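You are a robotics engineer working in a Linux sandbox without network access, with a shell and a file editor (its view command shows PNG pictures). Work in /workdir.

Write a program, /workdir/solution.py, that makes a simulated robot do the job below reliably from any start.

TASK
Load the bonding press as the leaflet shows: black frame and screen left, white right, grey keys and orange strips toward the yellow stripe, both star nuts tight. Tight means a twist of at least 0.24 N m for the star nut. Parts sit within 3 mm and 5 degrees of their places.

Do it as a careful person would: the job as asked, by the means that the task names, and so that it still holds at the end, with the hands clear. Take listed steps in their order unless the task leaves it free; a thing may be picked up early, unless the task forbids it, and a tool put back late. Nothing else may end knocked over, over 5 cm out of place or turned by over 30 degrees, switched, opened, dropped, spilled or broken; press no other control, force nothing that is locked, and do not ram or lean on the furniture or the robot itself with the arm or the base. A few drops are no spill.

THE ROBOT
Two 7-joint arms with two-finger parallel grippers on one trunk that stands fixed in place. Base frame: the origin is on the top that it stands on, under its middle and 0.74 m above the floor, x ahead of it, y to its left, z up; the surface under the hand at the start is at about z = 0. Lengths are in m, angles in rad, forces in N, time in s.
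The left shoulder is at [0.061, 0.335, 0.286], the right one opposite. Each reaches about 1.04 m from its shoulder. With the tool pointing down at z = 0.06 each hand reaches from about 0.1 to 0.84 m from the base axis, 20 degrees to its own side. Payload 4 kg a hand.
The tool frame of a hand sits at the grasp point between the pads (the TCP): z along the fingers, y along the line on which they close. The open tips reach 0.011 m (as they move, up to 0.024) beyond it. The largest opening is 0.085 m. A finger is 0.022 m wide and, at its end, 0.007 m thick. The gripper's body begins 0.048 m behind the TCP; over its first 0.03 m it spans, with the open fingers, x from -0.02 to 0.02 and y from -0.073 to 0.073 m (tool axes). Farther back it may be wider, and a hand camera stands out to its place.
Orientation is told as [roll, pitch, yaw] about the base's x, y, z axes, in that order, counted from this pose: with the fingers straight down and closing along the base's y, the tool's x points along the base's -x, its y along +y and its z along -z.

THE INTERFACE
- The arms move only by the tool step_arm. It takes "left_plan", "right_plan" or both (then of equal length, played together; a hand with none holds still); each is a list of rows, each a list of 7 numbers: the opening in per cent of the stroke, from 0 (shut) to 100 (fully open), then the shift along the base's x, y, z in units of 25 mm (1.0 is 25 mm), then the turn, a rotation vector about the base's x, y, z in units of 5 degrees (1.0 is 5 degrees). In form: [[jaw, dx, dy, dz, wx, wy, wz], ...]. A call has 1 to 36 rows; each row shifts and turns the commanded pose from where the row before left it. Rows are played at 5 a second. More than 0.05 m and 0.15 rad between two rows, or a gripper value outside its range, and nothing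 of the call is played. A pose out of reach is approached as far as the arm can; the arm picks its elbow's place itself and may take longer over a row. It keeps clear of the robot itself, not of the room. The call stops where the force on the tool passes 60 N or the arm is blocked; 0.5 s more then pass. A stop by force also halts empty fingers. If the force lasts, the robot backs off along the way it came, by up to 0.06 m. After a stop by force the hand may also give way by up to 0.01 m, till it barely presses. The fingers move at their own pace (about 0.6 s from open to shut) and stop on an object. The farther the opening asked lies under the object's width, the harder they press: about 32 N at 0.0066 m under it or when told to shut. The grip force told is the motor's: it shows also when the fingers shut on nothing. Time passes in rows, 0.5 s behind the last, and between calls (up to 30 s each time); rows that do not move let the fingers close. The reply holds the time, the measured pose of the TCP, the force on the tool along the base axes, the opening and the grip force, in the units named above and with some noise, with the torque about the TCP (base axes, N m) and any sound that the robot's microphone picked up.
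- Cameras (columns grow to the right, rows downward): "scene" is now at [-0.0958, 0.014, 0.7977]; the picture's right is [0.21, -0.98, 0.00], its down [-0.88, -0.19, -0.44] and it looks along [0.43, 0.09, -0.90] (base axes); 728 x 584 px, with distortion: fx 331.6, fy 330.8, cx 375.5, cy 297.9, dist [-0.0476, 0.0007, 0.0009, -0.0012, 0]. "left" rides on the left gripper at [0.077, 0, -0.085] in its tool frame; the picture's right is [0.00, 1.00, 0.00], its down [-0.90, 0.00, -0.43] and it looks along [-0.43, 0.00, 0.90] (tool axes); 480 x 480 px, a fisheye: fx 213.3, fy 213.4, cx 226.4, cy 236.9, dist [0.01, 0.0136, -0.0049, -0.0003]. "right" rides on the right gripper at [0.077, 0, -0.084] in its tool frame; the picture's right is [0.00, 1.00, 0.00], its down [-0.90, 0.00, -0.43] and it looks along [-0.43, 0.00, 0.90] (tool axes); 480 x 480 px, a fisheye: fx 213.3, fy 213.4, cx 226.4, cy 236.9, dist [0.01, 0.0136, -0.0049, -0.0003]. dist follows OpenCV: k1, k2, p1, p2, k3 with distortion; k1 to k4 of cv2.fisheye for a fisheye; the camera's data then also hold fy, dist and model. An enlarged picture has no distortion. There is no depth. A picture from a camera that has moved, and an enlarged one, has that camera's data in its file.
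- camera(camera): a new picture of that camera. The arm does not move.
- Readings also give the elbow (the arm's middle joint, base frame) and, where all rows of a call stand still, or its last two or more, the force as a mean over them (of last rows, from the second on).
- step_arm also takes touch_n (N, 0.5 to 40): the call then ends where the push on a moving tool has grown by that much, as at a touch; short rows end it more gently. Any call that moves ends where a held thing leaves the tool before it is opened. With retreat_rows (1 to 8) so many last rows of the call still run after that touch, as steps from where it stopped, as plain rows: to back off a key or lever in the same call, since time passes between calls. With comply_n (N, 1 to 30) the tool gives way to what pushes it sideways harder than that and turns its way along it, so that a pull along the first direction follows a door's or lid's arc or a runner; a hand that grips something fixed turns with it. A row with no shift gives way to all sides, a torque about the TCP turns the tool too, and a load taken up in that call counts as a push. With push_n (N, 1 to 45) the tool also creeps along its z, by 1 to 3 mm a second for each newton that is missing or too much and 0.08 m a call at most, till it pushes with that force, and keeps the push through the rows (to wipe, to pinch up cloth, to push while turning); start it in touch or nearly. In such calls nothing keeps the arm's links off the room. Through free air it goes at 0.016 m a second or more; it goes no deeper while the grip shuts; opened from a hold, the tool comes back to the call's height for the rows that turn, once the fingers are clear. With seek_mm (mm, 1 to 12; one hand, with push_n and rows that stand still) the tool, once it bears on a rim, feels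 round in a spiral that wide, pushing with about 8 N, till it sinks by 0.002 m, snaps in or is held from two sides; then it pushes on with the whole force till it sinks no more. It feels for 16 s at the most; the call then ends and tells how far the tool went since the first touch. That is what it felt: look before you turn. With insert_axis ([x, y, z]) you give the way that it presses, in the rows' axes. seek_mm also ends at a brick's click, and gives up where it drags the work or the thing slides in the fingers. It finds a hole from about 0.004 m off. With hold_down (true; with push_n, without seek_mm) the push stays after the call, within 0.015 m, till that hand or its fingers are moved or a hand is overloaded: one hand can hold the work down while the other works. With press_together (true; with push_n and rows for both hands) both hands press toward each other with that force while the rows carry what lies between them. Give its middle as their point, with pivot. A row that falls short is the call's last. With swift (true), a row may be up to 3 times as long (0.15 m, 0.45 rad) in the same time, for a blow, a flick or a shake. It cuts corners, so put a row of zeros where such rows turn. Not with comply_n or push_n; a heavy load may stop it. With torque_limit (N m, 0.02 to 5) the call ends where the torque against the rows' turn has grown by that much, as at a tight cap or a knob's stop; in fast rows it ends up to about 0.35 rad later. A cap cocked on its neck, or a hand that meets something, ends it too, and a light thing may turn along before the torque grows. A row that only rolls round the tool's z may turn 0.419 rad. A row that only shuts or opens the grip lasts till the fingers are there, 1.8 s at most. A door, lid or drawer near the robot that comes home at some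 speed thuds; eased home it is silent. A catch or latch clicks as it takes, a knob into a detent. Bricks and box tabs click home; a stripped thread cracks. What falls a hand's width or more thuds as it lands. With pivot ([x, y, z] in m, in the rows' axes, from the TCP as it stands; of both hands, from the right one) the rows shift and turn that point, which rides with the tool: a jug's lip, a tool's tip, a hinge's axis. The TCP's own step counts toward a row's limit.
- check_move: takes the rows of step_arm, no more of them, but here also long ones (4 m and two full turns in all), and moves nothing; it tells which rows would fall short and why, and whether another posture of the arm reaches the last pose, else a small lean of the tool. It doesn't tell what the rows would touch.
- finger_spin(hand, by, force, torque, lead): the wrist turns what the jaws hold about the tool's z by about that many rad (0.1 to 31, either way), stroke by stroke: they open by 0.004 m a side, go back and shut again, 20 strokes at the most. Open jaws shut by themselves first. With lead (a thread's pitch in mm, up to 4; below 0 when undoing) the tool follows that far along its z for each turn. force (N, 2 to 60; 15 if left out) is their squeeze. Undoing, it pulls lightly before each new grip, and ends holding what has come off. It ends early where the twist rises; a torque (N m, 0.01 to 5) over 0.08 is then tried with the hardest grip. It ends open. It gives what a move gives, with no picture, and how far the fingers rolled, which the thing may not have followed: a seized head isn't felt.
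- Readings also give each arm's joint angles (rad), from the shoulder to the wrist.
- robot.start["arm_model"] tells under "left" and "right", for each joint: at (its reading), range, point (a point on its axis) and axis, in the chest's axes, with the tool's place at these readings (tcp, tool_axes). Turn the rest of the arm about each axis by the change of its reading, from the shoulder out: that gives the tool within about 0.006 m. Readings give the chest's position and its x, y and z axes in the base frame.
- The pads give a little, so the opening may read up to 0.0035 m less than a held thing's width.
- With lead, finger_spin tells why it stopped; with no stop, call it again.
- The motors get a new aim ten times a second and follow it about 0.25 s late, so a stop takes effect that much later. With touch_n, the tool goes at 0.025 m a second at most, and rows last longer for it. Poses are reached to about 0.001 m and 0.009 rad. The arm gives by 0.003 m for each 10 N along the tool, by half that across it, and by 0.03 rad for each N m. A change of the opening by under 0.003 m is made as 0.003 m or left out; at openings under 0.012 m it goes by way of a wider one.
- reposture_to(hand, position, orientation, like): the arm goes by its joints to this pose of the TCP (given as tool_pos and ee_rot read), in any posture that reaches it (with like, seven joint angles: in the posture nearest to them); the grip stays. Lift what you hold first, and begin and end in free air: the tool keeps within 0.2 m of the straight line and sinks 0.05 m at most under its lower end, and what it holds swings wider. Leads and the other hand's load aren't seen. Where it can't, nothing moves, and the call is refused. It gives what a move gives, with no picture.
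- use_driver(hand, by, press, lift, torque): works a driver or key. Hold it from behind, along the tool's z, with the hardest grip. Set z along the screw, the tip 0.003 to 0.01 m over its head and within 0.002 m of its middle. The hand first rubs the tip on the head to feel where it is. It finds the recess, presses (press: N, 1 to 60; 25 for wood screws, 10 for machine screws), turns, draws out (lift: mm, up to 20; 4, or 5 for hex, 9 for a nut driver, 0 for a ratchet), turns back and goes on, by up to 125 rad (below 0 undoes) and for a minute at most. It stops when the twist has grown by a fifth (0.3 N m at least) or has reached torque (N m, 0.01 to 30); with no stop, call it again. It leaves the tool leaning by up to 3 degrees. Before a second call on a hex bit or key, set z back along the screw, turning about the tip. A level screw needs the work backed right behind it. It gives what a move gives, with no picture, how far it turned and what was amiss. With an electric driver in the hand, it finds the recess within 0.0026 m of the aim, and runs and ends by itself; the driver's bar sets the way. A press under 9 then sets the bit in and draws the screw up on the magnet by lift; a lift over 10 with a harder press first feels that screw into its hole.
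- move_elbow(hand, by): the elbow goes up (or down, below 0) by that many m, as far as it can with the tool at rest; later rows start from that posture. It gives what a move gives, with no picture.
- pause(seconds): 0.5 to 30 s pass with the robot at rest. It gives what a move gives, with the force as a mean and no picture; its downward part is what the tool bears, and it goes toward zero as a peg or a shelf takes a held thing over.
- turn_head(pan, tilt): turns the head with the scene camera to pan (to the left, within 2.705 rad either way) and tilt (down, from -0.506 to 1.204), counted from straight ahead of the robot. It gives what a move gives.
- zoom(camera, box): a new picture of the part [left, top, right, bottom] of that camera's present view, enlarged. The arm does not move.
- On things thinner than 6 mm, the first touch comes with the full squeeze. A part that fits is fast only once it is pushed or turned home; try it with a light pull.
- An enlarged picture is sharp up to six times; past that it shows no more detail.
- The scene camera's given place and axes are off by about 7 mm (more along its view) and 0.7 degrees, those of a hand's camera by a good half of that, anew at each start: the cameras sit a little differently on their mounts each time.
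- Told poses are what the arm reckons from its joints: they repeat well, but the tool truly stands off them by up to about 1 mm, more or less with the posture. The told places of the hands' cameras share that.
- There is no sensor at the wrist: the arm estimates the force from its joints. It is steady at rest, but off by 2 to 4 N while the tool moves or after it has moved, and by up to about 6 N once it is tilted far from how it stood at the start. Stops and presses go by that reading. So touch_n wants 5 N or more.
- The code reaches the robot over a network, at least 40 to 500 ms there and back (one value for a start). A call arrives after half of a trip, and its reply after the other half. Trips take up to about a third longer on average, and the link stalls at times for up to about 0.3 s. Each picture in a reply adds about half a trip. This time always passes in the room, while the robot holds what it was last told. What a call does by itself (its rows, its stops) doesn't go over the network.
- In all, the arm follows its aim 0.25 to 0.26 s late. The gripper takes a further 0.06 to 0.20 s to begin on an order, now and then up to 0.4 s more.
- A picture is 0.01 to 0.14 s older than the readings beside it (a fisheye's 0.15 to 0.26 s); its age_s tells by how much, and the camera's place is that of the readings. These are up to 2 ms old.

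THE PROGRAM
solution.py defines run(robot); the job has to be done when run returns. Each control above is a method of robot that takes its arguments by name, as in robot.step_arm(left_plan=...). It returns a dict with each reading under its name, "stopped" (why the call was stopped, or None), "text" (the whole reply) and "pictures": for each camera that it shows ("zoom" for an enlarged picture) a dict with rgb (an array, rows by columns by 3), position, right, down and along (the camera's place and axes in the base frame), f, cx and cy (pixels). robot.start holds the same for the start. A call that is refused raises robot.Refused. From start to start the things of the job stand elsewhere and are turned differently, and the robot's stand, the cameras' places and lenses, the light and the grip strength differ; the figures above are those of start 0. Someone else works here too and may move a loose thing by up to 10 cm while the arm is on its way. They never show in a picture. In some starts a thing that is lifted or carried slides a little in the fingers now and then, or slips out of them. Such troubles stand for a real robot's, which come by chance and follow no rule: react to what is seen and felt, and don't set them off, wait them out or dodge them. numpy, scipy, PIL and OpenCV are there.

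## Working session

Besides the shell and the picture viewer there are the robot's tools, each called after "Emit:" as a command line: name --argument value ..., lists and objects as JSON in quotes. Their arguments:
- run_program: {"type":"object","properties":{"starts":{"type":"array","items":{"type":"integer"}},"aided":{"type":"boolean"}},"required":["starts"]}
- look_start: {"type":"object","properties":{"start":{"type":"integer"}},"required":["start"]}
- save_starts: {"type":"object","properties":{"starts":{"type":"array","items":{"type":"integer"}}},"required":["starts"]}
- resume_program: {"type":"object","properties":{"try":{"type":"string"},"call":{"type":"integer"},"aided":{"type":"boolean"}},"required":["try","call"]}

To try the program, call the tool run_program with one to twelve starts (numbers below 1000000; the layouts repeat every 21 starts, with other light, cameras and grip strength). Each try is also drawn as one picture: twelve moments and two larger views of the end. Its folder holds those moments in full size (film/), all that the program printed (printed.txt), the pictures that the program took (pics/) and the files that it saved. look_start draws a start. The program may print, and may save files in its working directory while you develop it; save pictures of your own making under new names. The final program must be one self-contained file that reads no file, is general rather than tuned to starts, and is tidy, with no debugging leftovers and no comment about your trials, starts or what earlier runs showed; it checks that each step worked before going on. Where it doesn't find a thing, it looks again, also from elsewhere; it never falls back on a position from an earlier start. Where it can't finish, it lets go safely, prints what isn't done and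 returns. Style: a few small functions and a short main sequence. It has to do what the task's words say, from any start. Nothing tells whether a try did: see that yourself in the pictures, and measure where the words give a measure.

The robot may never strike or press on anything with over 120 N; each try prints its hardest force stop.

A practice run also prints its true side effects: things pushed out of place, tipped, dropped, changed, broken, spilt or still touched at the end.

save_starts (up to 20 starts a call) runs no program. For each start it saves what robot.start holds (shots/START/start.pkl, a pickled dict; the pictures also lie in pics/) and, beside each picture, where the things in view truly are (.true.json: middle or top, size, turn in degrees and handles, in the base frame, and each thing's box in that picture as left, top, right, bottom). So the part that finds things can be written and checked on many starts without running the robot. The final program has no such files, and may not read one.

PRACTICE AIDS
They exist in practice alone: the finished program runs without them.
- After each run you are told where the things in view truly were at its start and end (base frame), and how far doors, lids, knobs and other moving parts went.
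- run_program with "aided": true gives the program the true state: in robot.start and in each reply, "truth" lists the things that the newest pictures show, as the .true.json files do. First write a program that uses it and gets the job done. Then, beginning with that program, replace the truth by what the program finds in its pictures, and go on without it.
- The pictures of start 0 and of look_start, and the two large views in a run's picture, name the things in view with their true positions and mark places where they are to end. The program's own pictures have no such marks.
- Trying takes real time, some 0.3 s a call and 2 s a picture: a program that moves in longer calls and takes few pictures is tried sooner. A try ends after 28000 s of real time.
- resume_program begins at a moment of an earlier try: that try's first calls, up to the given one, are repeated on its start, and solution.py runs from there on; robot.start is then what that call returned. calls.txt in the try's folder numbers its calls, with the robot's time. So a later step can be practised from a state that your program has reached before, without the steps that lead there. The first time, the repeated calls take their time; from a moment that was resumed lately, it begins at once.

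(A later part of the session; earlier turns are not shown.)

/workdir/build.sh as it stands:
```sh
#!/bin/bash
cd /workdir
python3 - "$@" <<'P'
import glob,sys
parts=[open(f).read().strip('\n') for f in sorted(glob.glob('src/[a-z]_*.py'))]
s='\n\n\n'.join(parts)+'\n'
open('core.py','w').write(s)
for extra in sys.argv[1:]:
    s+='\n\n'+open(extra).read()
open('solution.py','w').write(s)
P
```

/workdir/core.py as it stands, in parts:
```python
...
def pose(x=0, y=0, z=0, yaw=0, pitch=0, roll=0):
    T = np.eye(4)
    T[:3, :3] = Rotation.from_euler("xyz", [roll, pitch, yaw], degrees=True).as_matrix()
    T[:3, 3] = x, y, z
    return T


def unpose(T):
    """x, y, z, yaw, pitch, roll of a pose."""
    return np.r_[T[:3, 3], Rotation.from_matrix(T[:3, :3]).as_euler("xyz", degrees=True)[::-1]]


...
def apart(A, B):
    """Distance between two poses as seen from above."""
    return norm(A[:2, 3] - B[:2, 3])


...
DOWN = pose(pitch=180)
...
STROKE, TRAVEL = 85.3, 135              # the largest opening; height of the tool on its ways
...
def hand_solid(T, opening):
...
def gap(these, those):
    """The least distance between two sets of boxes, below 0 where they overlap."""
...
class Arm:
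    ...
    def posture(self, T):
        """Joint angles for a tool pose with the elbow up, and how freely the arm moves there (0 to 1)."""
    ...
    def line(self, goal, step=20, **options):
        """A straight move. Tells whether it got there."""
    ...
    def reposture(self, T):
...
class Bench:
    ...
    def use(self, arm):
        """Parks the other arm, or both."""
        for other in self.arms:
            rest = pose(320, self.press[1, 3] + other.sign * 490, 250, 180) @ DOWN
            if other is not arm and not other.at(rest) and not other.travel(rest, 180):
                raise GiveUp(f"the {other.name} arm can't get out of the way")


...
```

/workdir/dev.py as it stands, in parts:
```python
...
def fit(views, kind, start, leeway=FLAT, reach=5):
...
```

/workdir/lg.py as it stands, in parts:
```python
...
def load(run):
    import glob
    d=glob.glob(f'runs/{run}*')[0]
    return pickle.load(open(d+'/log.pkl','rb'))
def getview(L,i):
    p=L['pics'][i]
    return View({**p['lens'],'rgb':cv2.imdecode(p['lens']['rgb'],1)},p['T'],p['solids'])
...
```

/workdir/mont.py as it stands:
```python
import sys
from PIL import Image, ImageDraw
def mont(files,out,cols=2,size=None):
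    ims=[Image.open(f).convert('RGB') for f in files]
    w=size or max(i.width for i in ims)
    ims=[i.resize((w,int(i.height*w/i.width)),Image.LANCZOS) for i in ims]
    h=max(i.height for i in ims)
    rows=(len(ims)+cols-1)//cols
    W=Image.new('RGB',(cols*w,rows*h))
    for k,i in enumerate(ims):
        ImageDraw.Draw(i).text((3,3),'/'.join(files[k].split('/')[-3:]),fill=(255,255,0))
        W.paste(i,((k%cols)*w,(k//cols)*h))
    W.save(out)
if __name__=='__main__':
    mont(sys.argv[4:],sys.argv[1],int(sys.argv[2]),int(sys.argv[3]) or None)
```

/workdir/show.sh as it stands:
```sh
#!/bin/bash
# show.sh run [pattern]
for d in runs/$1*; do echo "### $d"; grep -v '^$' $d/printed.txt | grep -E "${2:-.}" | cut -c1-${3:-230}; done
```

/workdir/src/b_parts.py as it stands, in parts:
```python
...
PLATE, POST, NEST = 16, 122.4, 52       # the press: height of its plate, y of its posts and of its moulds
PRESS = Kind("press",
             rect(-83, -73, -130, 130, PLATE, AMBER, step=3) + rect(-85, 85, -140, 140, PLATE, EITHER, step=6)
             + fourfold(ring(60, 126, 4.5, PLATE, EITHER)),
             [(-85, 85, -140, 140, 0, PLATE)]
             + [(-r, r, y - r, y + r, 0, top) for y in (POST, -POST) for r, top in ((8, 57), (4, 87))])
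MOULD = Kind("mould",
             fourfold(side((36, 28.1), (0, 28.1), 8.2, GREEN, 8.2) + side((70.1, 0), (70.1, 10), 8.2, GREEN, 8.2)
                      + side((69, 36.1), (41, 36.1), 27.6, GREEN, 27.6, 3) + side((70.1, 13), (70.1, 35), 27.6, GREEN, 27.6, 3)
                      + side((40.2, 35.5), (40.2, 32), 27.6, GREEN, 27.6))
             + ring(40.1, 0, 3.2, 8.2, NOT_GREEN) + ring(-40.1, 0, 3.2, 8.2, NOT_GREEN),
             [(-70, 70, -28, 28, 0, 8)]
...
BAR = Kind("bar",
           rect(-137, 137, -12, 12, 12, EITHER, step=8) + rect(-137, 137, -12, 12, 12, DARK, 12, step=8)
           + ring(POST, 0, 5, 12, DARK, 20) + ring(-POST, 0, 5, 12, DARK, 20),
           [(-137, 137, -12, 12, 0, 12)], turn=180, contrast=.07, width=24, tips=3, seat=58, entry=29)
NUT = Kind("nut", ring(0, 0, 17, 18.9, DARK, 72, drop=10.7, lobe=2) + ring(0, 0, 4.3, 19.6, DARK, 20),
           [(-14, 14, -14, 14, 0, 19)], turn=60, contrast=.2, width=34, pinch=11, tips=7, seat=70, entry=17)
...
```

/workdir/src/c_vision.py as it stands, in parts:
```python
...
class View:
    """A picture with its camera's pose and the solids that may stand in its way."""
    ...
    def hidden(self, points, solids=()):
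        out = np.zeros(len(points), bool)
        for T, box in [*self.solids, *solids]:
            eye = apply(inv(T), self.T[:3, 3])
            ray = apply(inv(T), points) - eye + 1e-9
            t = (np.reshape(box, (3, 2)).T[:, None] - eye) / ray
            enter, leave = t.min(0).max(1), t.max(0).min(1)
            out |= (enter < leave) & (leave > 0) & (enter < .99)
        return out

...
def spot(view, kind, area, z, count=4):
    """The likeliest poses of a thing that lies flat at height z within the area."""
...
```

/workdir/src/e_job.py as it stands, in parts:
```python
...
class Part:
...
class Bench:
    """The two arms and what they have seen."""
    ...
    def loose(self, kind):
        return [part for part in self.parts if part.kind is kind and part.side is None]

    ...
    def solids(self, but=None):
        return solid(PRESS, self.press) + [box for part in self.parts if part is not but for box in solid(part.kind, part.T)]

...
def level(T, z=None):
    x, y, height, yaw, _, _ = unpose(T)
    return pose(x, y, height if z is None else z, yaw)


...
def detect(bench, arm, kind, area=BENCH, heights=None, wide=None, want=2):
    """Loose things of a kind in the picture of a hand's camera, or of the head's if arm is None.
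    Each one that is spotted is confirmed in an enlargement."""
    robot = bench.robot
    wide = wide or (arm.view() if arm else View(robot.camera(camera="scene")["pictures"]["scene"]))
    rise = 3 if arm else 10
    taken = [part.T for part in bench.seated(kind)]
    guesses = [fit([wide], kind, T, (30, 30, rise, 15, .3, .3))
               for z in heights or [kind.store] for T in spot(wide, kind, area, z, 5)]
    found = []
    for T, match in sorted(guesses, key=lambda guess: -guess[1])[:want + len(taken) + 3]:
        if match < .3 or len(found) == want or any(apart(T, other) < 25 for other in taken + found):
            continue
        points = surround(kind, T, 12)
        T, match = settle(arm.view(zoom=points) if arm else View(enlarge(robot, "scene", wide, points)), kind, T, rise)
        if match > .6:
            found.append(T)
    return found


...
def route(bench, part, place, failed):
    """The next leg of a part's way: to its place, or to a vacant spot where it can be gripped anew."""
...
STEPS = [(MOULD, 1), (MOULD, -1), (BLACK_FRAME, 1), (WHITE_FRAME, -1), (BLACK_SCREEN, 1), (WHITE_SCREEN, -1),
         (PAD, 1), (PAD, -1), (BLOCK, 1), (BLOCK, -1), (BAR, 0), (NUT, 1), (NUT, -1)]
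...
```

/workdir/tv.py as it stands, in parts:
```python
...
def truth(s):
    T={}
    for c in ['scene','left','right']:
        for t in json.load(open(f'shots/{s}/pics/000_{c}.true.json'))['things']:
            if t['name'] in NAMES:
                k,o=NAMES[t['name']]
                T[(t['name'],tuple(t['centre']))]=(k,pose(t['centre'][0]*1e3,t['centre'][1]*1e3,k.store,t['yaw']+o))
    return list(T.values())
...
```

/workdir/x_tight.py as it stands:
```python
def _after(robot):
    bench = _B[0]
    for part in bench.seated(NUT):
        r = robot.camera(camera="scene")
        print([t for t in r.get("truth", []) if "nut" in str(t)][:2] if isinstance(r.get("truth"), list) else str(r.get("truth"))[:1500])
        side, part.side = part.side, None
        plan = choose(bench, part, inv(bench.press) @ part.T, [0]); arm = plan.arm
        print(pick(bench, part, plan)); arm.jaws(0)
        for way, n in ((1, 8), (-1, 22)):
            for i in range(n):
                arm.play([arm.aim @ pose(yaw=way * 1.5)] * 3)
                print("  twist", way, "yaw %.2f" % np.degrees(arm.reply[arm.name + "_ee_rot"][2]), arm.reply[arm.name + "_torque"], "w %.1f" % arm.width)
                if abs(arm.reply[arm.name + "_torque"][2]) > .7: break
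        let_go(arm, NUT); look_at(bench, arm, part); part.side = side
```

Emit:
run_program --starts '[0,2]' --aided true

```text
start 0: the program ran to its end; ended at 573 s after 317 calls; force stops 0; side effects: none; picture: runs/008_start0/film.png
truly, at the start (base frame, m): alignment mould middle [0.072, 0.583, 0.014], turned 100.0 degrees; black phone frame middle [0.237, 0.364, 0.017], turned -95.0 degrees; black front screen middle [0.39, 0.445, 0.016], turned 85.0 degrees; silicone pad middle [0.218, -0.08, 0.017], turned -102.0 degrees; pressure block middle [0.385, -0.071, 0.01], turned -94.0 degrees; alignment mould middle [0.236, -0.382, 0.014], turned -115.0 degrees; white phone frame middle [0.244, 0.458, 0.017], turned 85.0 degrees; white front screen middle [0.382, 0.352, 0.016], turned -95.0 degrees; silicone pad middle [0.198, -0.171, 0.017], turned -102.0 degrees; pressure block middle [0.393, -0.174, 0.01], turned -106.0 degrees; bridge bar middle [0.417, 0.146, 0.006], turned -85.0 degrees; star nut middle [0.337, 0.56, 0.01], turned 124.0 degrees; star nut middle [0.329, -0.259, 0.01], turned 152.0 degrees; press leaflet middle [0.573, 0.162, 0.133], turned -92.0 degrees; sealed ampelvo carton middle [0.611, 0.46, 0.051], turned -91.0 degrees; ribbed screen rest middle [0.31, 0.405, 0.007], turned -95.0 degrees
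truly, at the end (base frame, m): alignment mould middle [0.072, 0.583, 0.014], turned 100.0 degrees; black phone frame middle [0.237, 0.364, 0.017], turned -95.0 degrees; black front screen middle [0.39, 0.445, 0.016], turned 85.0 degrees; silicone pad middle [0.218, -0.08, 0.017], turned -102.0 degrees; pressure block middle [0.385, -0.071, 0.01], turned -94.0 degrees; alignment mould middle [0.236, -0.382, 0.014], turned -115.0 degrees; white phone frame middle [0.244, 0.458, 0.017], turned 85.0 degrees; white front screen middle [0.382, 0.352, 0.016], turned -95.0 degrees; silicone pad middle [0.198, -0.171, 0.017], turned -102.0 degrees; pressure block middle [0.393, -0.174, 0.01], turned -106.0 degrees; bridge bar middle [0.417, 0.146, 0.006], turned -85.0 degrees; star nut middle [0.337, 0.56, 0.01], turned 124.0 degrees; star nut middle [0.329, -0.259, 0.01], turned 152.0 degrees; ribbed screen rest middle [0.31, 0.405, 0.007], turned -95.0 degrees; ribbed mat rest middle [0.208, -0.125, 0.007], turned -102.0 degrees; sealed cragfil carton middle [0.617, -0.285, 0.052], turned -92.0 degrees
.75 -385.91   -3.93  155.75   -0.04    0.02]> -> <right cost 10 grip [ -6.79   0.    24.41   0.   -20.     0.  ] to [  0.  52.  16. 180.]>
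 [267] look_at <mould [ 228.75 -385.91    0.    155.75    0.      0.  ]> -> None q=0.00/54 #90
 [267] pick -> gone
 [317] detect None mould -> [[ 228.66 -385.87   -3.81  155.78   -0.04    0.02]] q=0.98/23 #104
CRASH Traceback (most recent call last):
  File "solution.py", line 1024, in run
    try: _run0(robot); _after(robot)
         ~~~~~^^^^^^^
  File "solution.py", line 929, in run
    install(bench, kind, side)
    ~~~~~~~^^^^^^^^^^^^^^^^^^^
  File "solution.py", line 1004, in install
    _inst0(bench, kind, side)
    ~~~~~~^^^^^^^^^^^^^^^^^^^
  File "solution.py", line 909, in install
    part = search(bench, kind, arm)
  File "solution.py", line 984, in g
    r = f(*a, **k)
  File "solution.py", line 664, in search
    raise GiveUp(f"the {kind.name} wasn't found")
<run_path>.GiveUp: the mould wasn't found

END [571.6, 317] real 282 s cpu 66

start 2: the program ran to its end; ended at 1386 s after 922 calls; force stops 0; side effects: none; picture: runs/008_start2/film.png
truly, at the start (base frame, m): alignment mould middle [0.229, 0.351, 0.014], turned -108.0 degrees; black phone frame middle [0.197, 0.068, 0.017], turned -78.0 degrees; black front screen middle [0.321, 0.19, 0.016], turned 102.0 degrees; silicone pad middle [0.192, -0.35, 0.017], turned -81.0 degrees; pressure block middle [0.392, -0.355, 0.01], turned -92.0 degrees; alignment mould middle [0.105, -0.602, 0.014], turned -124.0 degrees; white phone frame middle [0.178, 0.16, 0.017], turned 102.0 degrees; white front screen middle [0.34, 0.098, 0.016], turned -78.0 degrees; silicone pad middle [0.207, -0.443, 0.017], turned -81.0 degrees; pressure block middle [0.372, -0.69, 0.01], turned -8.0 degrees; bridge bar middle [0.414, -0.15, 0.006], turned -84.0 degrees; star nut middle [0.448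, 0.264, 0.01], turned 83.0 degrees; star nut middle [0.259, -0.557, 0.01], turned 41.0 degrees; press leaflet middle [0.589, -0.156, 0.133], turned -87.0 degrees; sealed cragfil carton middle [0.621, -0.455, 0.052], turned -89.0 degrees; sealed cragfil carton middle [0.617, -0.585, 0.052], turned -93.0 degrees
truly, at the end (base frame, m): alignment mould middle [0.229, 0.351, 0.014], turned -108.0 degrees; black phone frame middle [0.197, 0.068, 0.017], turned -78.0 degrees; black front screen middle [0.321, 0.19, 0.016], turned 102.0 degrees; silicone pad middle [0.192, -0.35, 0.017], turned -81.0 degrees; pressure block middle [0.392, -0.355, 0.01], turned -92.0 degrees; alignment mould middle [0.105, -0.602, 0.014], turned -124.0 degrees; white phone frame middle [0.178, 0.16, 0.017], turned 102.0 degrees; white front screen middle [0.34, 0.098, 0.016], turned -78.0 degrees; silicone pad middle [0.207, -0.443, 0.017], turned -81.0 degrees; pressure block middle [0.372, -0.69, 0.01], turned -8.0 degrees; bridge bar middle [0.414, -0.15, 0.006], turned -84.0 degrees; star nut middle [0.448, 0.264, 0.01], turned 83.0 degrees; star nut middle [0.259, -0.557, 0.01], turned 41.0 degrees; ribbed screen rest middle [0.256, 0.128, 0.007], turned -78.0 degrees; sealed cragfil carton middle [0.617, -0.585, 0.052], turned -93.0 degrees; sealed ampelvo carton middle [0.619, 0.29, 0.051], turned -88.0 degrees
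] detect right mould -> [[ 102.43 -601.54   -2.16  146.06   -0.02    0.01]] q=0.85/24 #312
 [904] detect right mould -> [[ 104.95 -600.59    0.03  145.88   -0.02   -0.02]] q=0.98/25 #320
 [918] detect right mould -> [[ 102.71 -604.03   -1.81  145.96   -0.     -0.02]] q=0.97/25 #325
 [922] detect None mould -> [[224.24 359.04   6.88 162.25   0.03  -0.01]] q=0.87/23 #328
 [922] search mould -> <mould [224.24 359.04   6.88 162.25   0.03  -0.01]>
CRASH Traceback (most recent call last):
  File "solution.py", line 1024, in run
    try: _run0(robot); _after(robot)
         ~~~~~^^^^^^^
  File "solution.py", line 929, in run
    install(bench, kind, side)
    ~~~~~~~^^^^^^^^^^^^^^^^^^^
  File "solution.py", line 1004, in install
    _inst0(bench, kind, side)
    ~~~~~~^^^^^^^^^^^^^^^^^^^
  File "solution.py", line 912, in install
    raise GiveUp(f"the {kind.name} can't be brought to its place")
<run_path>.GiveUp: the mould can't be brought to its place

END [1384.1, 922] real 691 s cpu 116
```

```bash
cd /workdir; ./show.sh 008_start0 . 200 | head -50; ./show.sh 008_start2 . 200 | head -36; python3 lg.py 008_start0 a 4 1 1 2 3 4 5 6 7 8 9
```

```text
### runs/008_start0
 [9] detect None press -> [[244.05 149.59  -5.92   0.72   0.12   0.04]] q=0.87/7 #1
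calibrated left [-0.46  4.43 -6.59  0.12  0.23 -0.05] [256.81 151.17   0.     0.34   0.     0.  ] [0.94, 0.68, 0.95, 0.66, 0.97, 0.69]
calibrated right [-0.4   1.01 -2.95  0.08  0.15  0.36] [257.14 150.16   0.    -0.08   0.     0.  ] [0.97, 0.72, 0.96, 0.7, 0.93, 0.7]
 [78] detect None mould -> [[ 228.73 -385.92   -3.9   155.75   -0.04    0.01]] q=0.99/10 #21
 [80] detect None black frame -> [[222.27 366.88   3.57  -4.31   0.05   0.03]] q=1.00/6 #23
 [82] detect None white frame -> [[229.75 462.53   1.74 175.6    0.     0.01]] q=0.91/6 #25
 [84] detect None black screen -> [[373.69 448.16   5.94 175.73  -0.03  -0.  ]] q=0.90/6 #27
 [86] detect None white screen -> [[366.22 353.71   6.97  -4.29   0.03  -0.  ]] q=0.99/6 #29
 [89] detect None pad -> [[206.31 -81.61  10.59 168.39  -0.07   0.01], [ 188.39 -174.93    7.86  168.42    0.      0.  ]] q=1.00/7 #32
 [92] detect None block -> [[376.64 -71.19  -6.91 176.68  -2.84   0.19], [ 386.79 -175.25   -6.74  164.9    -2.81    0.38]] q=1.00/9 #35
 [100] detect None nut -> [[ 320.53 -261.21   -5.83    2.72    0.01    0.  ], [319.98 563.27  -8.95  34.84   0.01  -0.  ]] q=1.00/7 #43
== mould 1 at call [178.3, 100]
 [100] route <mould [ 228.73 -385.92   -3.9   155.75   -0.04    0.01]> -> <right cost 10 grip [ -6.79   0.    24.41   0.   -20.     0.  ] to [  0.  52.  16. 180.]>
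 [104] look_at <mould [ 228.73 -385.92    0.    155.75    0.      0.  ]> -> None q=0.00/54 #44
 [104] pick -> gone
 [155] detect None mould -> [[ 228.79 -386.01   -4.11  155.76   -0.02    0.01]] q=0.96/25 #59
 [155] search mould -> <mould [ 228.79 -386.01   -4.11  155.76   -0.02    0.01]>
 [155] route <mould [ 228.79 -386.01   -4.11  155.76   -0.02    0.01]> -> <right cost 10 grip [ -6.79   0.    24.41   0.   -20.     0.  ] to [  0.  52.  16. 180.]>
 [159] look_at <mould [ 228.79 -386.01    0.    155.76    0.      0.  ]> -> None q=0.00/54 #60
 [159] pick -> gone
 [209] detect None mould -> [[ 228.75 -385.96   -4.02  155.74   -0.03    0.02]] q=0.98/23 #74
 [209] search mould -> <mould [ 228.75 -385.96   -4.02  155.74   -0.03    0.02]>
 [209] route <mould [ 228.75 -385.96   -4.02  155.74   -0.03    0.02]> -> <right cost 10 grip [ -6.79   0.    24.41   0.   -20.     0.  ] to [  0.  52.  16. 180.]>
 [213] look_at <mould [ 228.75 -385.96    0.    155.74    0.      0.  ]> -> None q=0.00/54 #75
 [213] pick -> gone
 [263] detect None mould -> [[ 228.75 -385.91   -3.93  155.75   -0.04    0.02], [ 228.4  -385.52   -3.19  155.74   -0.07    0.02]] q=0.97/22 #89
 [263] search mould -> <mould [ 228.75 -385.91   -3.93  155.75   -0.04    0.02]>
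 [263] route <mould [ 228.75 -385.91   -3.93  155.75   -0.04    0.02]> -> <right cost 10 grip [ -6.79   0.    24.41   0.   -20.     0.  ] to [  0.  52.  16. 180.]>
 [267] look_at <mould [ 228.75 -385.91    0.    155.75    0.      0.  ]> -> None q=0.00/54 #90
 [267] pick -> gone
 [317] detect None mould -> [[ 228.66 -385.87   -3.81  155.78   -0.04    0.02]] q=0.98/23 #104
CRASH Traceback (most recent call last):
  File "solution.py", line 1024, in run
    try: _run0(robot); _after(robot)
         ~~~~~^^^^^^^
  File "solution.py", line 929, in run
    install(bench, kind, side)
    ~~~~~~~^^^^^^^^^^^^^^^^^^^
  File "solution.py", line 1004, in install
    _inst0(bench, kind, side)
    ~~~~~~^^^^^^^^^^^^^^^^^^^
  File "solution.py", line 909, in install
    part = search(bench, kind, arm)
  File "solution.py", line 984, in g
    r = f(*a, **k)
  File "solution.py", line 664, in search
    raise GiveUp(f"the {kind.name} wasn't found")
<run_path>.GiveUp: the mould wasn't found
END [571.6, 317] real 282 s cpu 66
### runs/008_start2
 [9] detect None press -> [[ 252.78 -143.22    4.01   -0.07   -0.01    0.07]] q=0.90/7 #1
calibrated left [-1.76  3.8  -2.73  0.03  0.01 -0.15] [ 257.51 -150.05    0.      0.01    0.      0.  ] [0.88, 0.69, 0.9, 0.68, 0.96, 0.67]
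calibrated right [2.27 2.25 3.06 0.15 0.36 0.14] [ 257.07 -150.66    0.     -0.06    0.      0.  ] [0.93, 0.7, 0.95, 0.7, 0.86, 0.73]
 [45] detect right mould -> [[ 102.45 -603.54   -1.89  145.77   -0.03   -0.05]] q=0.95/8 #11
 [47] detect right black frame -> [[195.17  70.93  12.93  11.72  -0.02   0.05]] q=0.94/6 #12
 [49] detect right white frame -> [[ 176.07  164.84   12.02 -168.64    0.01    0.02]] q=0.97/6 #13
 [53] detect right white screen -> [[339.06  98.84  12.81  11.65  -0.02   0.  ]] q=0.90/6 #15
 [57] detect right pad -> [[ 189.31 -349.56   12.      9.09    0.07   -0.03], [ 205.07 -443.22   13.6     9.08   -0.1     0.  ]] q=1.00/7 #17
 [61] detect right block -> [[ 392.45 -353.59   -4.06   -2.44   -0.     -0.  ], [ 371.23 -692.67   -1.5    82.37    0.03    0.  ]] q=1.00/8 #19
 [63] detect right bar -> [[ 413.24 -149.36   -0.82   96.08    0.01    0.  ]] q=0.80/7 #20
 [71] detect right nut -> [[ 257.15 -558.04   -2.17   10.94   -0.01    0.  ]] q=0.94/12 #24
 [83] detect right mould -> [[ 102.3  -601.63   -1.35  146.06   -0.03    0.01]] q=0.84/9 #28
 [89] detect right nut -> [[ 256.93 -555.59   -2.34   11.01   -0.01   -0.02]] q=0.96/8 #31
 [132] detect right mould -> [[ 104.98 -600.75   -0.37  145.93   -0.01   -0.02]] q=0.99/10 #47
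 [144] detect right nut -> [[ 259.28 -554.66   -1.94   10.95    0.01   -0.01]] q=0.94/14 #53
 [154] detect right mould -> [[ 102.75 -604.54   -2.13  146.08   -0.01   -0.02]] q=0.91/6 #56
 [167] detect None mould -> [[224.15 358.99   7.02 162.25   0.03  -0.  ]] q=0.91/6 #63
 [169] detect None black screen -> [[ 314.39  196.31   23.38 -168.31    0.02   -0.01]] q=0.91/6 #65
 [172] detect None nut -> [[445.89 273.48   3.91  -6.74  -0.     0.01], [ 255.36 -553.71   -1.71   10.89   -0.      0.01]] q=1.00/8 #68
== mould 1 at call [241.5, 172]
 [172] route <mould [224.15 358.99   7.02 162.25   0.03  -0.  ]> -> <left cost 11 grip [ -8.39   0.    24.64   0.   -25.     0.  ] to [  0.  52.  16. 180.]>
 [176] look_at <mould [224.15 358.99   7.02 162.25   0.03  -0.  ]> -> None q=0.00/54 #69
 [176] pick -> gone
 [193] detect right mould -> [[ 102.34 -603.23   -1.72  145.75   -0.03   -0.05]] q=0.94/25 #75
 [205] detect right mould -> [[ 102.58 -601.19   -1.6   146.1    -0.02    0.01]] q=0.82/24 #79
 [229] detect right mould -> [[ 104.76 -600.63   -0.22  145.94   -0.01   -0.01]] q=0.99/25 #86
 [243] detect right mould -> [[ 102.5  -604.58   -2.59  146.08   -0.     -0.03]] q=0.91/25 #91
 [247] detect None mould -> [[224.1  358.94   7.13 162.25   0.02  -0.  ]] q=0.90/23 #94
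 [247] search mould -> <mould [224.1  358.94   7.13 162.25   0.02  -0.  ]>
 [247] route <mould [224.1  358.94   7.13 162.25   0.02  -0.  ]> -> <left cost 11 grip [ -8.39   0.    24.64   0.   -25.     0.  ] to [  0.  52.  16. 180.]>
 [251] look_at <mould [224.1  358.94   7.13 162.25   0.02  -0.  ]> -> None q=0.00/54 #95
 [251] pick -> gone
 [266] detect right mould -> [[ 102.46 -603.72   -2.19  145.83   -0.04   -0.05]] q=0.97/23 #100
 [306] detect right mould -> [[ 104.61 -601.      0.13  145.96   -0.01   -0.01]] q=0.97/23 #113
 [318] detect right mould -> [[ 102.16 -604.55   -2.61  146.02   -0.     -0.02]] q=0.92/23 #117
```

```bash
cd /workdir && cat > t1.py <<'E'
from lg import *
L=load('008_start0'); v=getview(L,44); tool=v.solids[-1][0]
print('camera in tool frame',(inv(tool)@v.T)[:3,3])
print(fit([v],MOULD,pose(236,-382,0,155))[1])
E
python3 t1.py; python3 - <<'E'
p='/workdir/src/c_vision.py'; s=open(p).read()
s=s.replace("out |= (enter < leave) & (leave > 0) & (enter < .99)","out |= (enter < leave) & (enter > 0) & (enter < .99)")
open(p,'w').write(s)
p='/workdir/src/e_job.py'; s=open(p).read()
s=s.replace("        if match > .6:\n            found.append(T)","        if match > .6 and all(apart(T, other) > 25 for other in taken + found):\n            found.append(T)")
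open(p,'w').write(s)
E
./build.sh dev.py x_tight.py; python3 t1.py
cat > tplan.py <<'E'
import pickle, json, time
from lg import *
from tv import truth
class R:
    def __init__(s,st): s.start=st
    def camera(s,camera): return s.start
for s in map(int,sys.argv[1:]):
    st=pickle.load(open(f'shots/{s}/start.pkl','rb')); b=Bench(R(st))
    v=View(st['pictures']['scene'])
    T,q=max((fit([v],PRESS,T,(30,30,10,15,.3,.3)) for T in spot(v,PRESS,(150,420,-400,400),0,4)),key=lambda f:f[1])
    b.press=level(T,0); b.parts=[Part(k,T) for k,T in truth(s)]
    out=f'{s} press {unpose(b.press)[[0,1,3]].round()} q {q:.2f} n={len(b.parts)}: '; t0=time.time()
    for kind,side in STEPS:
        if not b.loose(kind): out+=f' ?{kind.name}'; 
        place=pose(0, side * (POST if kind is NUT else NEST), kind.seat, 90 * (kind is BAR))
        part=max(b.loose(kind) or [Part(kind,b.press@place)], key=lambda part: side * part.T[1, 3]); origin=part.T
        try:
            for leg in range(3):
                p=route(b,part,place,[]); direct=apart(p.place,place)<1
                tilt=unpose(p.grip@DOWN)[4]
                if p.cost>18 or abs(tilt)>15 or not direct: out+=f' | {kind.name}{side} {p.arm.name[0]} c{p.cost:.0f} t{tilt:.0f}'+('' if direct else ' RELAY')
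                part.T=b.press@p.place
                if direct: break
        except GiveUp as e: out+=f' | !!! {e} {unpose(part.T)[:4]}'
        part.side=side; part.T=b.press@place
        if abs(origin[2,3])<5 and kind is not NUT: b.vacant += [level(origin, 0) @ pose(x) for x in ((0, -80, 80) if kind is BAR else (0,))]
    print(out, '%.0fs'%(time.time()-t0))
E
python3 tplan.py $(seq 0 19)
```

```text
camera in tool frame [ 77.26  -1.59 -87.6 ]
0
camera in tool frame [ 77.26  -1.59 -87.6 ]
0.8932211782576309
0 press [245. 148.   1.] q 0.97 n=13:  | mould1 l c8 t-15 | mould-1 r c9 t-20 | black frame1 l c17 t-20 | white frame-1 l c20 t-10 | pad-1 r c18 t-20 | nut1 l c0 t-0 RELAY 8s
1 press [266. 145.  -1.] q 0.95 n=13:  | mould-1 r c11 t-25 | black frame1 l c24 t-30 | white frame-1 l c19 t-20 RELAY | bar0 l c42 t-0 | nut1 l c18 t-5 RELAY | nut-1 r c27 t-0 6s
2 press [ 256. -142.   -0.] q 0.97 n=13:  | mould1 l c11 t-25 | white frame-1 l c24 t-25 | pad1 r c26 t-30 | pad-1 r c20 t-20 | nut-1 r c0 t-0 RELAY 8s
3 press [254. 154.   0.] q 0.95 n=13:  | mould-1 r c9 t-20 | black frame1 l c16 t-20 | white frame-1 l c26 t-10 | pad-1 r c32 t-35 | nut1 l c1 t-0 RELAY 8s
4 press [261. -46.   1.] q 0.95 n=13:  | white frame-1 l c16 t-15 | pad-1 r c16 t-20 | nut1 l c4 t-10 RELAY | nut-1 r c22 t-0 6s
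5 press [261.  50.  -1.] q 0.96 n=13:  | mould1 l c8 t-20 | mould-1 r c12 t-25 | white frame-1 l c37 t-20 | pad-1 r c22 t-25 2s
6 press [251. 144.  -0.] q 0.98 n=13:  | mould-1 r c11 t-25 | black frame1 l c20 t-25 | white frame-1 l c23 t-10 | pad-1 r c25 t-30 | nut1 l c6 t-0 RELAY 5s
7 press [ 262. -153.   -0.] q 0.96 n=13:  | mould1 l c11 t-25 | white frame-1 l c30 t-25 | pad1 r c23 t-25 | pad-1 r c16 t-20 | nut-1 r c0 t-0 RELAY 7s
8 press [ 264. -149.   -0.] q 0.95 n=13:  | mould1 l c9 t-20 | white frame-1 l c28 t-25 | pad1 r c22 t-25 | pad-1 r c16 t-20 | nut-1 r c1 t-0 RELAY 6s
9 press [254. -48.   0.] q 0.96 n=13:  | mould1 l c12 t-30 | white frame-1 l c36 t-20 | pad-1 r c22 t-25 1s
10 press [261.  62.  -0.] q 0.96 n=13:  | white frame-1 l c18 t-15 | pad-1 r c20 t-25 | nut1 l c24 t-0 | nut-1 r c7 t-15 RELAY 4s
11 press [260. -66.   0.] q 0.95 n=13:  | mould1 l c7 t-15 | mould-1 r c7 t-15 | white frame-1 l c20 t-15 | pad-1 r c17 t-20 | nut1 l c13 t-30 RELAY | nut-1 r c34 t-0 3s
12 press [261. 155.  -0.] q 0.96 n=13:  | mould-1 r c13 t-30 | black frame1 l c17 t-20 | white frame-1 l c22 t-10 | pad-1 r c13 t-15 | nut1 l c25 t-5 RELAY 6s
13 press [204. 100.  -0.] q 0.98 n=13:  | mould1 l c6 t-15 | mould-1 r c7 t-15 | !!! no arm reaches the white frame [211. 393.  14. 177.] | black screen1 l c20 t5 | pad1 r c24 t-15 | nut1 l c1 t-0 RELAY 7s
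14 press [255.  54.   0.] q 0.96 n=13:  | mould-1 r c11 t-25 | white frame-1 l c27 t-15 | pad-1 r c17 t-20 | nut1 l c24 t-0 2s
15 press [255.  52.  -0.] q 0.96 n=13:  | mould1 l c7 t-15 | mould-1 r c7 t-15 | white frame-1 l c27 t-15 | pad-1 r c25 t-30 1s
16 press [242. 158.  -1.] q 0.96 n=13:  | mould1 l c7 t-15 | !!! no arm reaches the mould [ 185. -353.    0.  -94.] | black frame1 l c13 t-15 | pad-1 r c13 t-15 | nut1 l c5 t-10 RELAY 8s
17 press [263. 152.   0.] q 0.97 n=13:  | black frame1 l c13 t-15 | pad-1 r c15 t-15 | bar0 r c22 t-0 | nut1 l c6 t-0 RELAY 4s
18 press [ 260. -143.    0.] q 0.96 n=13:  | mould1 l c10 t-25 | white frame-1 l c25 t-25 | pad-1 r c17 t-20 | nut-1 r c22 t10 RELAY 5s
19 press [265. -49.  -0.] q 0.96 n=13:  | white frame-1 l c18 t-15 | pad-1 r c14 t-15 | block-1 r c27 t-0 | nut-1 l c19 t-0 2s
```

```bash
cd /workdir && python3 - <<'E'
import pickle,numpy as np
np.set_printoptions(precision=3,suppress=True,linewidth=200)
st=pickle.load(open('shots/16/start.pkl','rb'))
for h in ('left','right'):
    for k,v in st['arm_model'][h].items(): print(h,k,np.array(v).tolist())
E
cat kin0.py | head -60; grep -h -i "fall short\|posture" runs/00[2-5]*/printed.txt | cut -c1-420 | head -20; python3 mont.py view/a.png 2 900 shots/16/pics/000_scene.png shots/13/pics/000_scene.png
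```

```text
left at [0.09756, 0.22934, 0.4845, 1.52716, -0.10699, 1.4104, -2.74907]
left range [[-3.05433, 3.05433], [-2.19911, 2.19911], [-3.05433, 3.05433], [0.03491, 2.53073], [-3.05433, 3.05433], [-2.04204, 2.04204], [-3.05433, 3.05433]]
left point [[0.06, 0.33, -0.1283], [0.0605, 0.3353, 0.0], [0.1087, 0.337, 0.2049], [0.1587, 0.3265, 0.4091], [0.3511, 0.3994, 0.3754], [0.4478, 0.4393, 0.3586], [0.448, 0.4393, 0.1912]]
left axis [[0.0, 0.0, -1.0], [0.0974, 0.9952, 0.0], [0.2263, -0.0221, 0.9738], [-0.3652, 0.9249, 0.1059], [0.912, 0.3783, -0.1584], [-0.3831, 0.9237, 0.0005], [0.001, 0.0009, -1.0]]
left slides [False, False, False, False, False, False, False]
left tcp [0.4481, 0.4395, 0.0491]
left tool_axes [[-1.0, -0.0005, -0.001], [-0.0005, 1.0, 0.0009], [0.001, 0.0009, -1.0]]
right at [0.47717, 0.43005, -0.2323, 1.11911, 0.09756, 1.60169, 2.45638]
right range [[-3.05433, 3.05433], [-2.19911, 2.19911], [-3.05433, 3.05433], [0.03491, 2.53073], [-3.05433, 3.05433], [-2.04204, 2.04204], [-3.05433, 3.05433]]
right point [[0.06, -0.33, -0.1283], [0.0625, -0.3348, 0.0], [0.1433, -0.3002, 0.1913], [0.2172, -0.255, 0.3831], [0.3743, -0.1181, 0.3903], [0.4562, -0.0509, 0.3937], [0.4563, -0.0509, 0.2263]]
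right axis [[0.0, 0.0, 1.0], [-0.4592, 0.8883, 0.0], [-0.3703, -0.1914, -0.909], [-0.6328, 0.7683, 0.096], [-0.7734, -0.6331, -0.0318], [-0.6334, 0.7739, -0.0014], [-0.0016, 0.0004, 1.0]]
right slides [False, False, False, False, False, False, False]
right tcp [0.4565, -0.0509, 0.0842]
right tool_axes [[-1.0, -0.0006, -0.0016], [-0.0006, 1.0, -0.0004], [0.0016, -0.0004, -1.0]]
import numpy as np, pickle
from scipy.spatial.transform import Rotation as Rot
np.set_printoptions(precision=4,suppress=True,linewidth=160)
def fk(m,q):
    R=np.eye(3);t=np.zeros(3);P=[];A=[]
    for a,p,d in zip(np.array(m['axis']),np.array(m['point']),np.array(q)-m['at']):
        a=a/np.linalg.norm(a)
        P.append(R@p+t);A.append(R@a)
        Ri=Rot.from_rotvec(a*d).as_matrix()
        t=R@(p-Ri@p)+t;R=R@Ri
    return R@np.array(m['tcp'])+t,R@np.array(m['tool_axes']).T,np.array(P),np.array(A)
if __name__=='__main__':
  for i in [0,5,7]:
    s=pickle.load(open(f'shots/{i}/start.pkl','rb'))
    for h in ['left','right']:
        m=s['arm_model'][h]
        p,R,P,A=fk(m,np.zeros(7))
        print(i,h,p+s['chest position']);print(R);print(np.c_[P+s['chest position'],A])
{'stopped': None, 'text': "right hand would fall short: row 2, 3 (row 2: the arm would meet the robot's body; short by 0.027 m and 0.0 rad; no clear posture reaches the last pose from here; it does with the tool turned by [0.192, -0.192, 0.0] rad about the base axes)", 'right hand would fall short': "row 2, 3 (row 2: the arm would meet the robot's body; short by 0.027 m and 0.0 rad; no clear posture reaches the last 
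```

View /workdir/view/a.png

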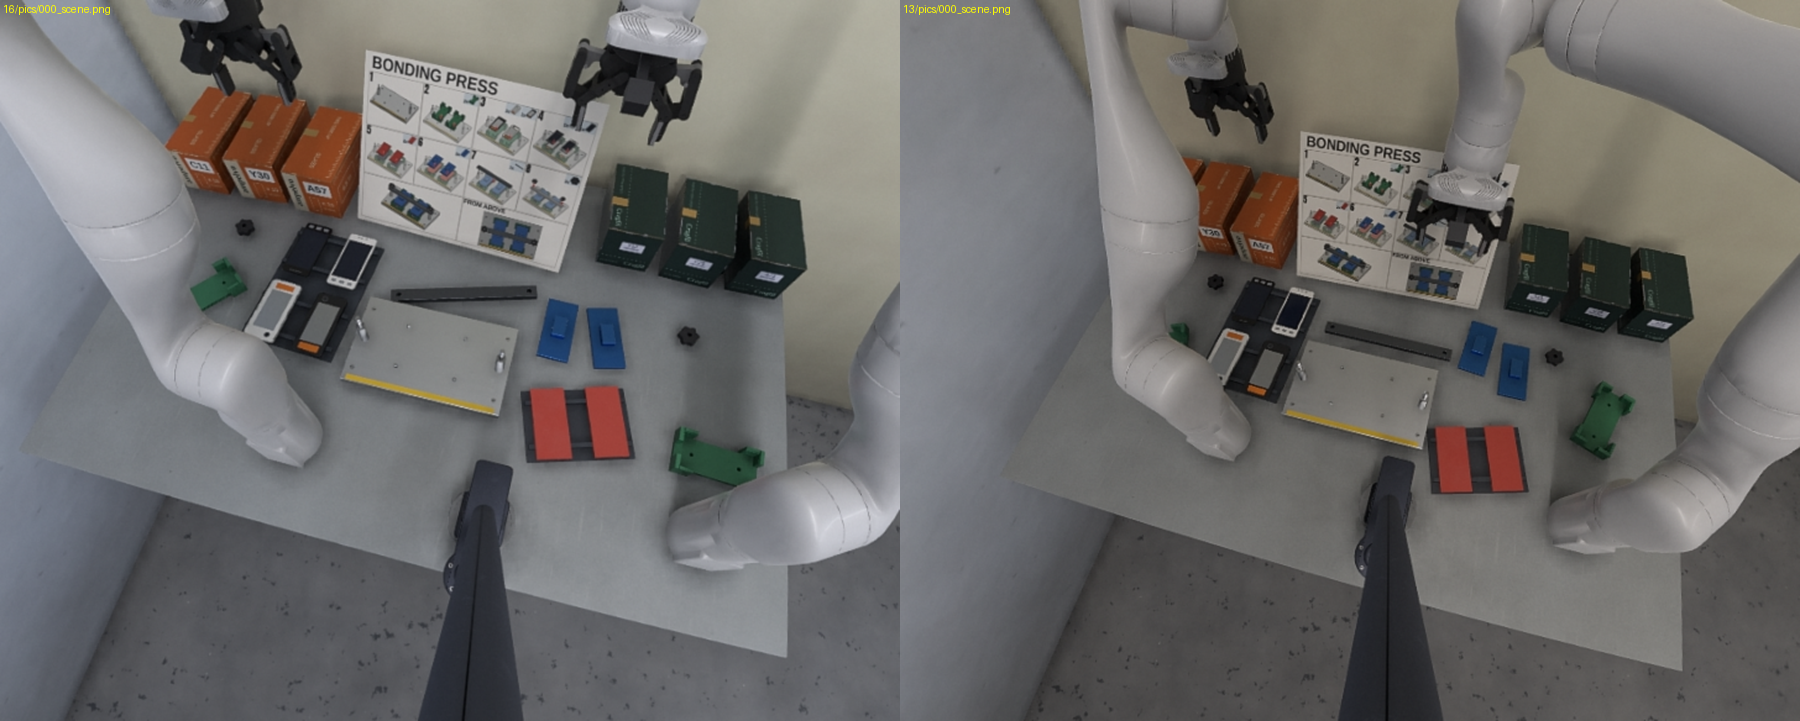

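```bash
cd /workdir && cat > x_probe.py <<'E'
def _run0(robot):
    bench = Bench(robot); bench.press = pose(257, 150)
    for arm in bench.arms:
        arm.line(pose(min(arm.T[0, 3], 400), arm.T[1, 3], 340) @ DOWN)
        arm.reposture(pose(320, arm.sign * 420, 300, 180) @ DOWN)
    bench.use(None)
    L, R = bench.arms
    rng = np.random.default_rng(1); out = []; t0 = _tm.time()
    def ask(arm, T, opening, tag):
        turn = Rotation.from_matrix(T[:3, :3] @ arm.aim[:3, :3].T).as_rotvec(degrees=True)
        row = [100 * opening / STROKE, *(T - arm.aim)[:3, 3] / 25, *turn / 5]
        r = robot.check_move(**{arm.name + "_plan": [[float(v) for v in row]]})
        out.append(dict(arm=arm.name, T=T, opening=opening, tag=tag, text=r["text"], joints=[a.joints for a in bench.arms]))
        return r["text"]
    for tilt in (-55, -45, -40, -35, 35, 40, 45, 55):
        for yaw in (0, 180):
            T = pose(185, -353, 0, -94) @ pose(z=2 + 11 * np.sin(np.radians(abs(tilt))), yaw=yaw, pitch=tilt) @ pose(z=20) @ DOWN
            print(tilt, yaw, R.posture(T), ask(R, T, 66, "mould")[:330])
    print("time", _tm.time() - t0)
    for tag, arm, centre, rr, n in (("own", R, R.shoulder, (90, 220), 220), ("mast", L, np.zeros(3), (90, 240), 130), ("other", L, R.shoulder, (110, 260), 110)):
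        k = 0; t1 = _tm.time()
        while k < n and _tm.time() - t1 < 110:
            r, a = rng.uniform(*rr), rng.uniform(-1.3, 1.5)
            T = pose(centre[0] + r * np.cos(a), centre[1] + r * np.sin(a), 30, rng.uniform(0, 360), rng.uniform(-45, 45) if tag == "own" else rng.uniform(-25, 25)) @ DOWN
            q, _ = arm.posture(T)
            if not .3 < q[3] < 2.48 or gap(hand_solid(T, 66), bench.fixed) < -15: continue
            ask(arm, T, 66, tag); k += 1
        print(tag, k, _tm.time() - t1)
    _pk.dump(out, open("probe.pkl", "wb"))
E
./build.sh dev.py x_probe.py
```

```text
(no output)
```

Emit:
run_program --starts '[16]' --aided true

```text
start 16: the program ran to its end; ended at 171 s after 484 calls; force stops 0; side effects: none; picture: runs/009_start16/film.png
truly, at the start (base frame, m): alignment mould middle [0.277, 0.599, 0.014], turned 51.0 degrees; black phone frame middle [0.264, 0.358, 0.017], turned -94.0 degrees; black front screen middle [0.416, 0.442, 0.016], turned 86.0 degrees; silicone pad middle [0.182, -0.075, 0.017], turned -74.0 degrees; pressure block middle [0.366, -0.06, 0.01], turned -91.0 degrees; alignment mould middle [0.185, -0.353, 0.014], turned 176.0 degrees; white phone frame middle [0.27, 0.452, 0.017], turned 86.0 degrees; white front screen middle [0.41, 0.349, 0.016], turned -94.0 degrees; silicone pad middle [0.208, -0.166, 0.017], turned -74.0 degrees; pressure block middle [0.372, -0.147, 0.01], turned 104.0 degrees; bridge bar middle [0.396, 0.124, 0.006], turned -74.0 degrees; star nut middle [0.437, 0.587, 0.01], turned -52.0 degrees; star nut middle [0.408, -0.293, 0.01], turned 1.0 degrees; sealed ampelvo carton middle [0.611, 0.46, 0.051], turned -91.0 degrees; ribbed screen rest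 middle [0.337, 0.4, 0.007], turned -94.0 degrees; sealed ampelvo carton middle [0.619, 0.59, 0.051], turned -88.0 degrees
truly, at the end (base frame, m): alignment mould middle [0.277, 0.599, 0.014], turned 51.0 degrees; black phone frame middle [0.264, 0.358, 0.017], turned -94.0 degrees; black front screen middle [0.416, 0.442, 0.016], turned 86.0 degrees; silicone pad middle [0.182, -0.075, 0.017], turned -74.0 degrees; pressure block middle [0.366, -0.06, 0.01], turned -91.0 degrees; alignment mould middle [0.185, -0.353, 0.014], turned 176.0 degrees; white phone frame middle [0.27, 0.452, 0.017], turned 86.0 degrees; white front screen middle [0.41, 0.349, 0.016], turned -94.0 degrees; silicone pad middle [0.208, -0.166, 0.017], turned -74.0 degrees; pressure block middle [0.372, -0.147, 0.01], turned 104.0 degrees; bridge bar middle [0.396, 0.124, 0.006], turned -74.0 degrees; star nut middle [0.437, 0.587, 0.01], turned -52.0 degrees; star nut middle [0.408, -0.293, 0.01], turned 1.0 degrees; ribbed screen rest middle [0.337, 0.4, 0.007], turned -94.0 degrees; ribbed mat rest middle [0.195, -0.12, 0.007], turned -74.0 degrees; sealed cragfil carton middle [0.617, -0.285, 0.052], turned -92.0 degrees
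ort: row 1 (row 1: joint 4 at its end (1 is at the shoulder); short by 0.132 m and 0.82 rad; another posture of the arm reaches the last pose)
45 180 (array([0.98, 0.9 , 0.  , 2.49, 0.7 , 0.58, 2.92]), np.float64(0.00565309730514274)) right hand would fall short: row 1 (row 1: joint 4 at its end (1 is at the shoulder); short by 0.14 m and 0.942 rad; no clear posture reaches the last pose from here; it does with the tool turned by [-0.262, 0.017, 0.0] rad about the base axes)
55 0 (array([-1.22,  1.01,  0.  ,  2.28, -0.47,  0.83, -3.06]), np.float64(-0.35904153753840484)) every row is in reach
55 180 (array([1.04, 1.02, 0.  , 2.36, 0.56, 0.75, 2.99]), np.float64(-0.1737524024193715)) right hand would fall short: row 1 (row 1: joint 4 at its end (1 is at the shoulder); short by 0.144 m and 0.995 rad; another posture of the arm reaches the last pose)
time 3.531497001647949
own 220 33.05586338043213
mast 130 27.756242513656616
other 110 31.322144269943237
END [24.5, 484] real 104 s cpu 1
```

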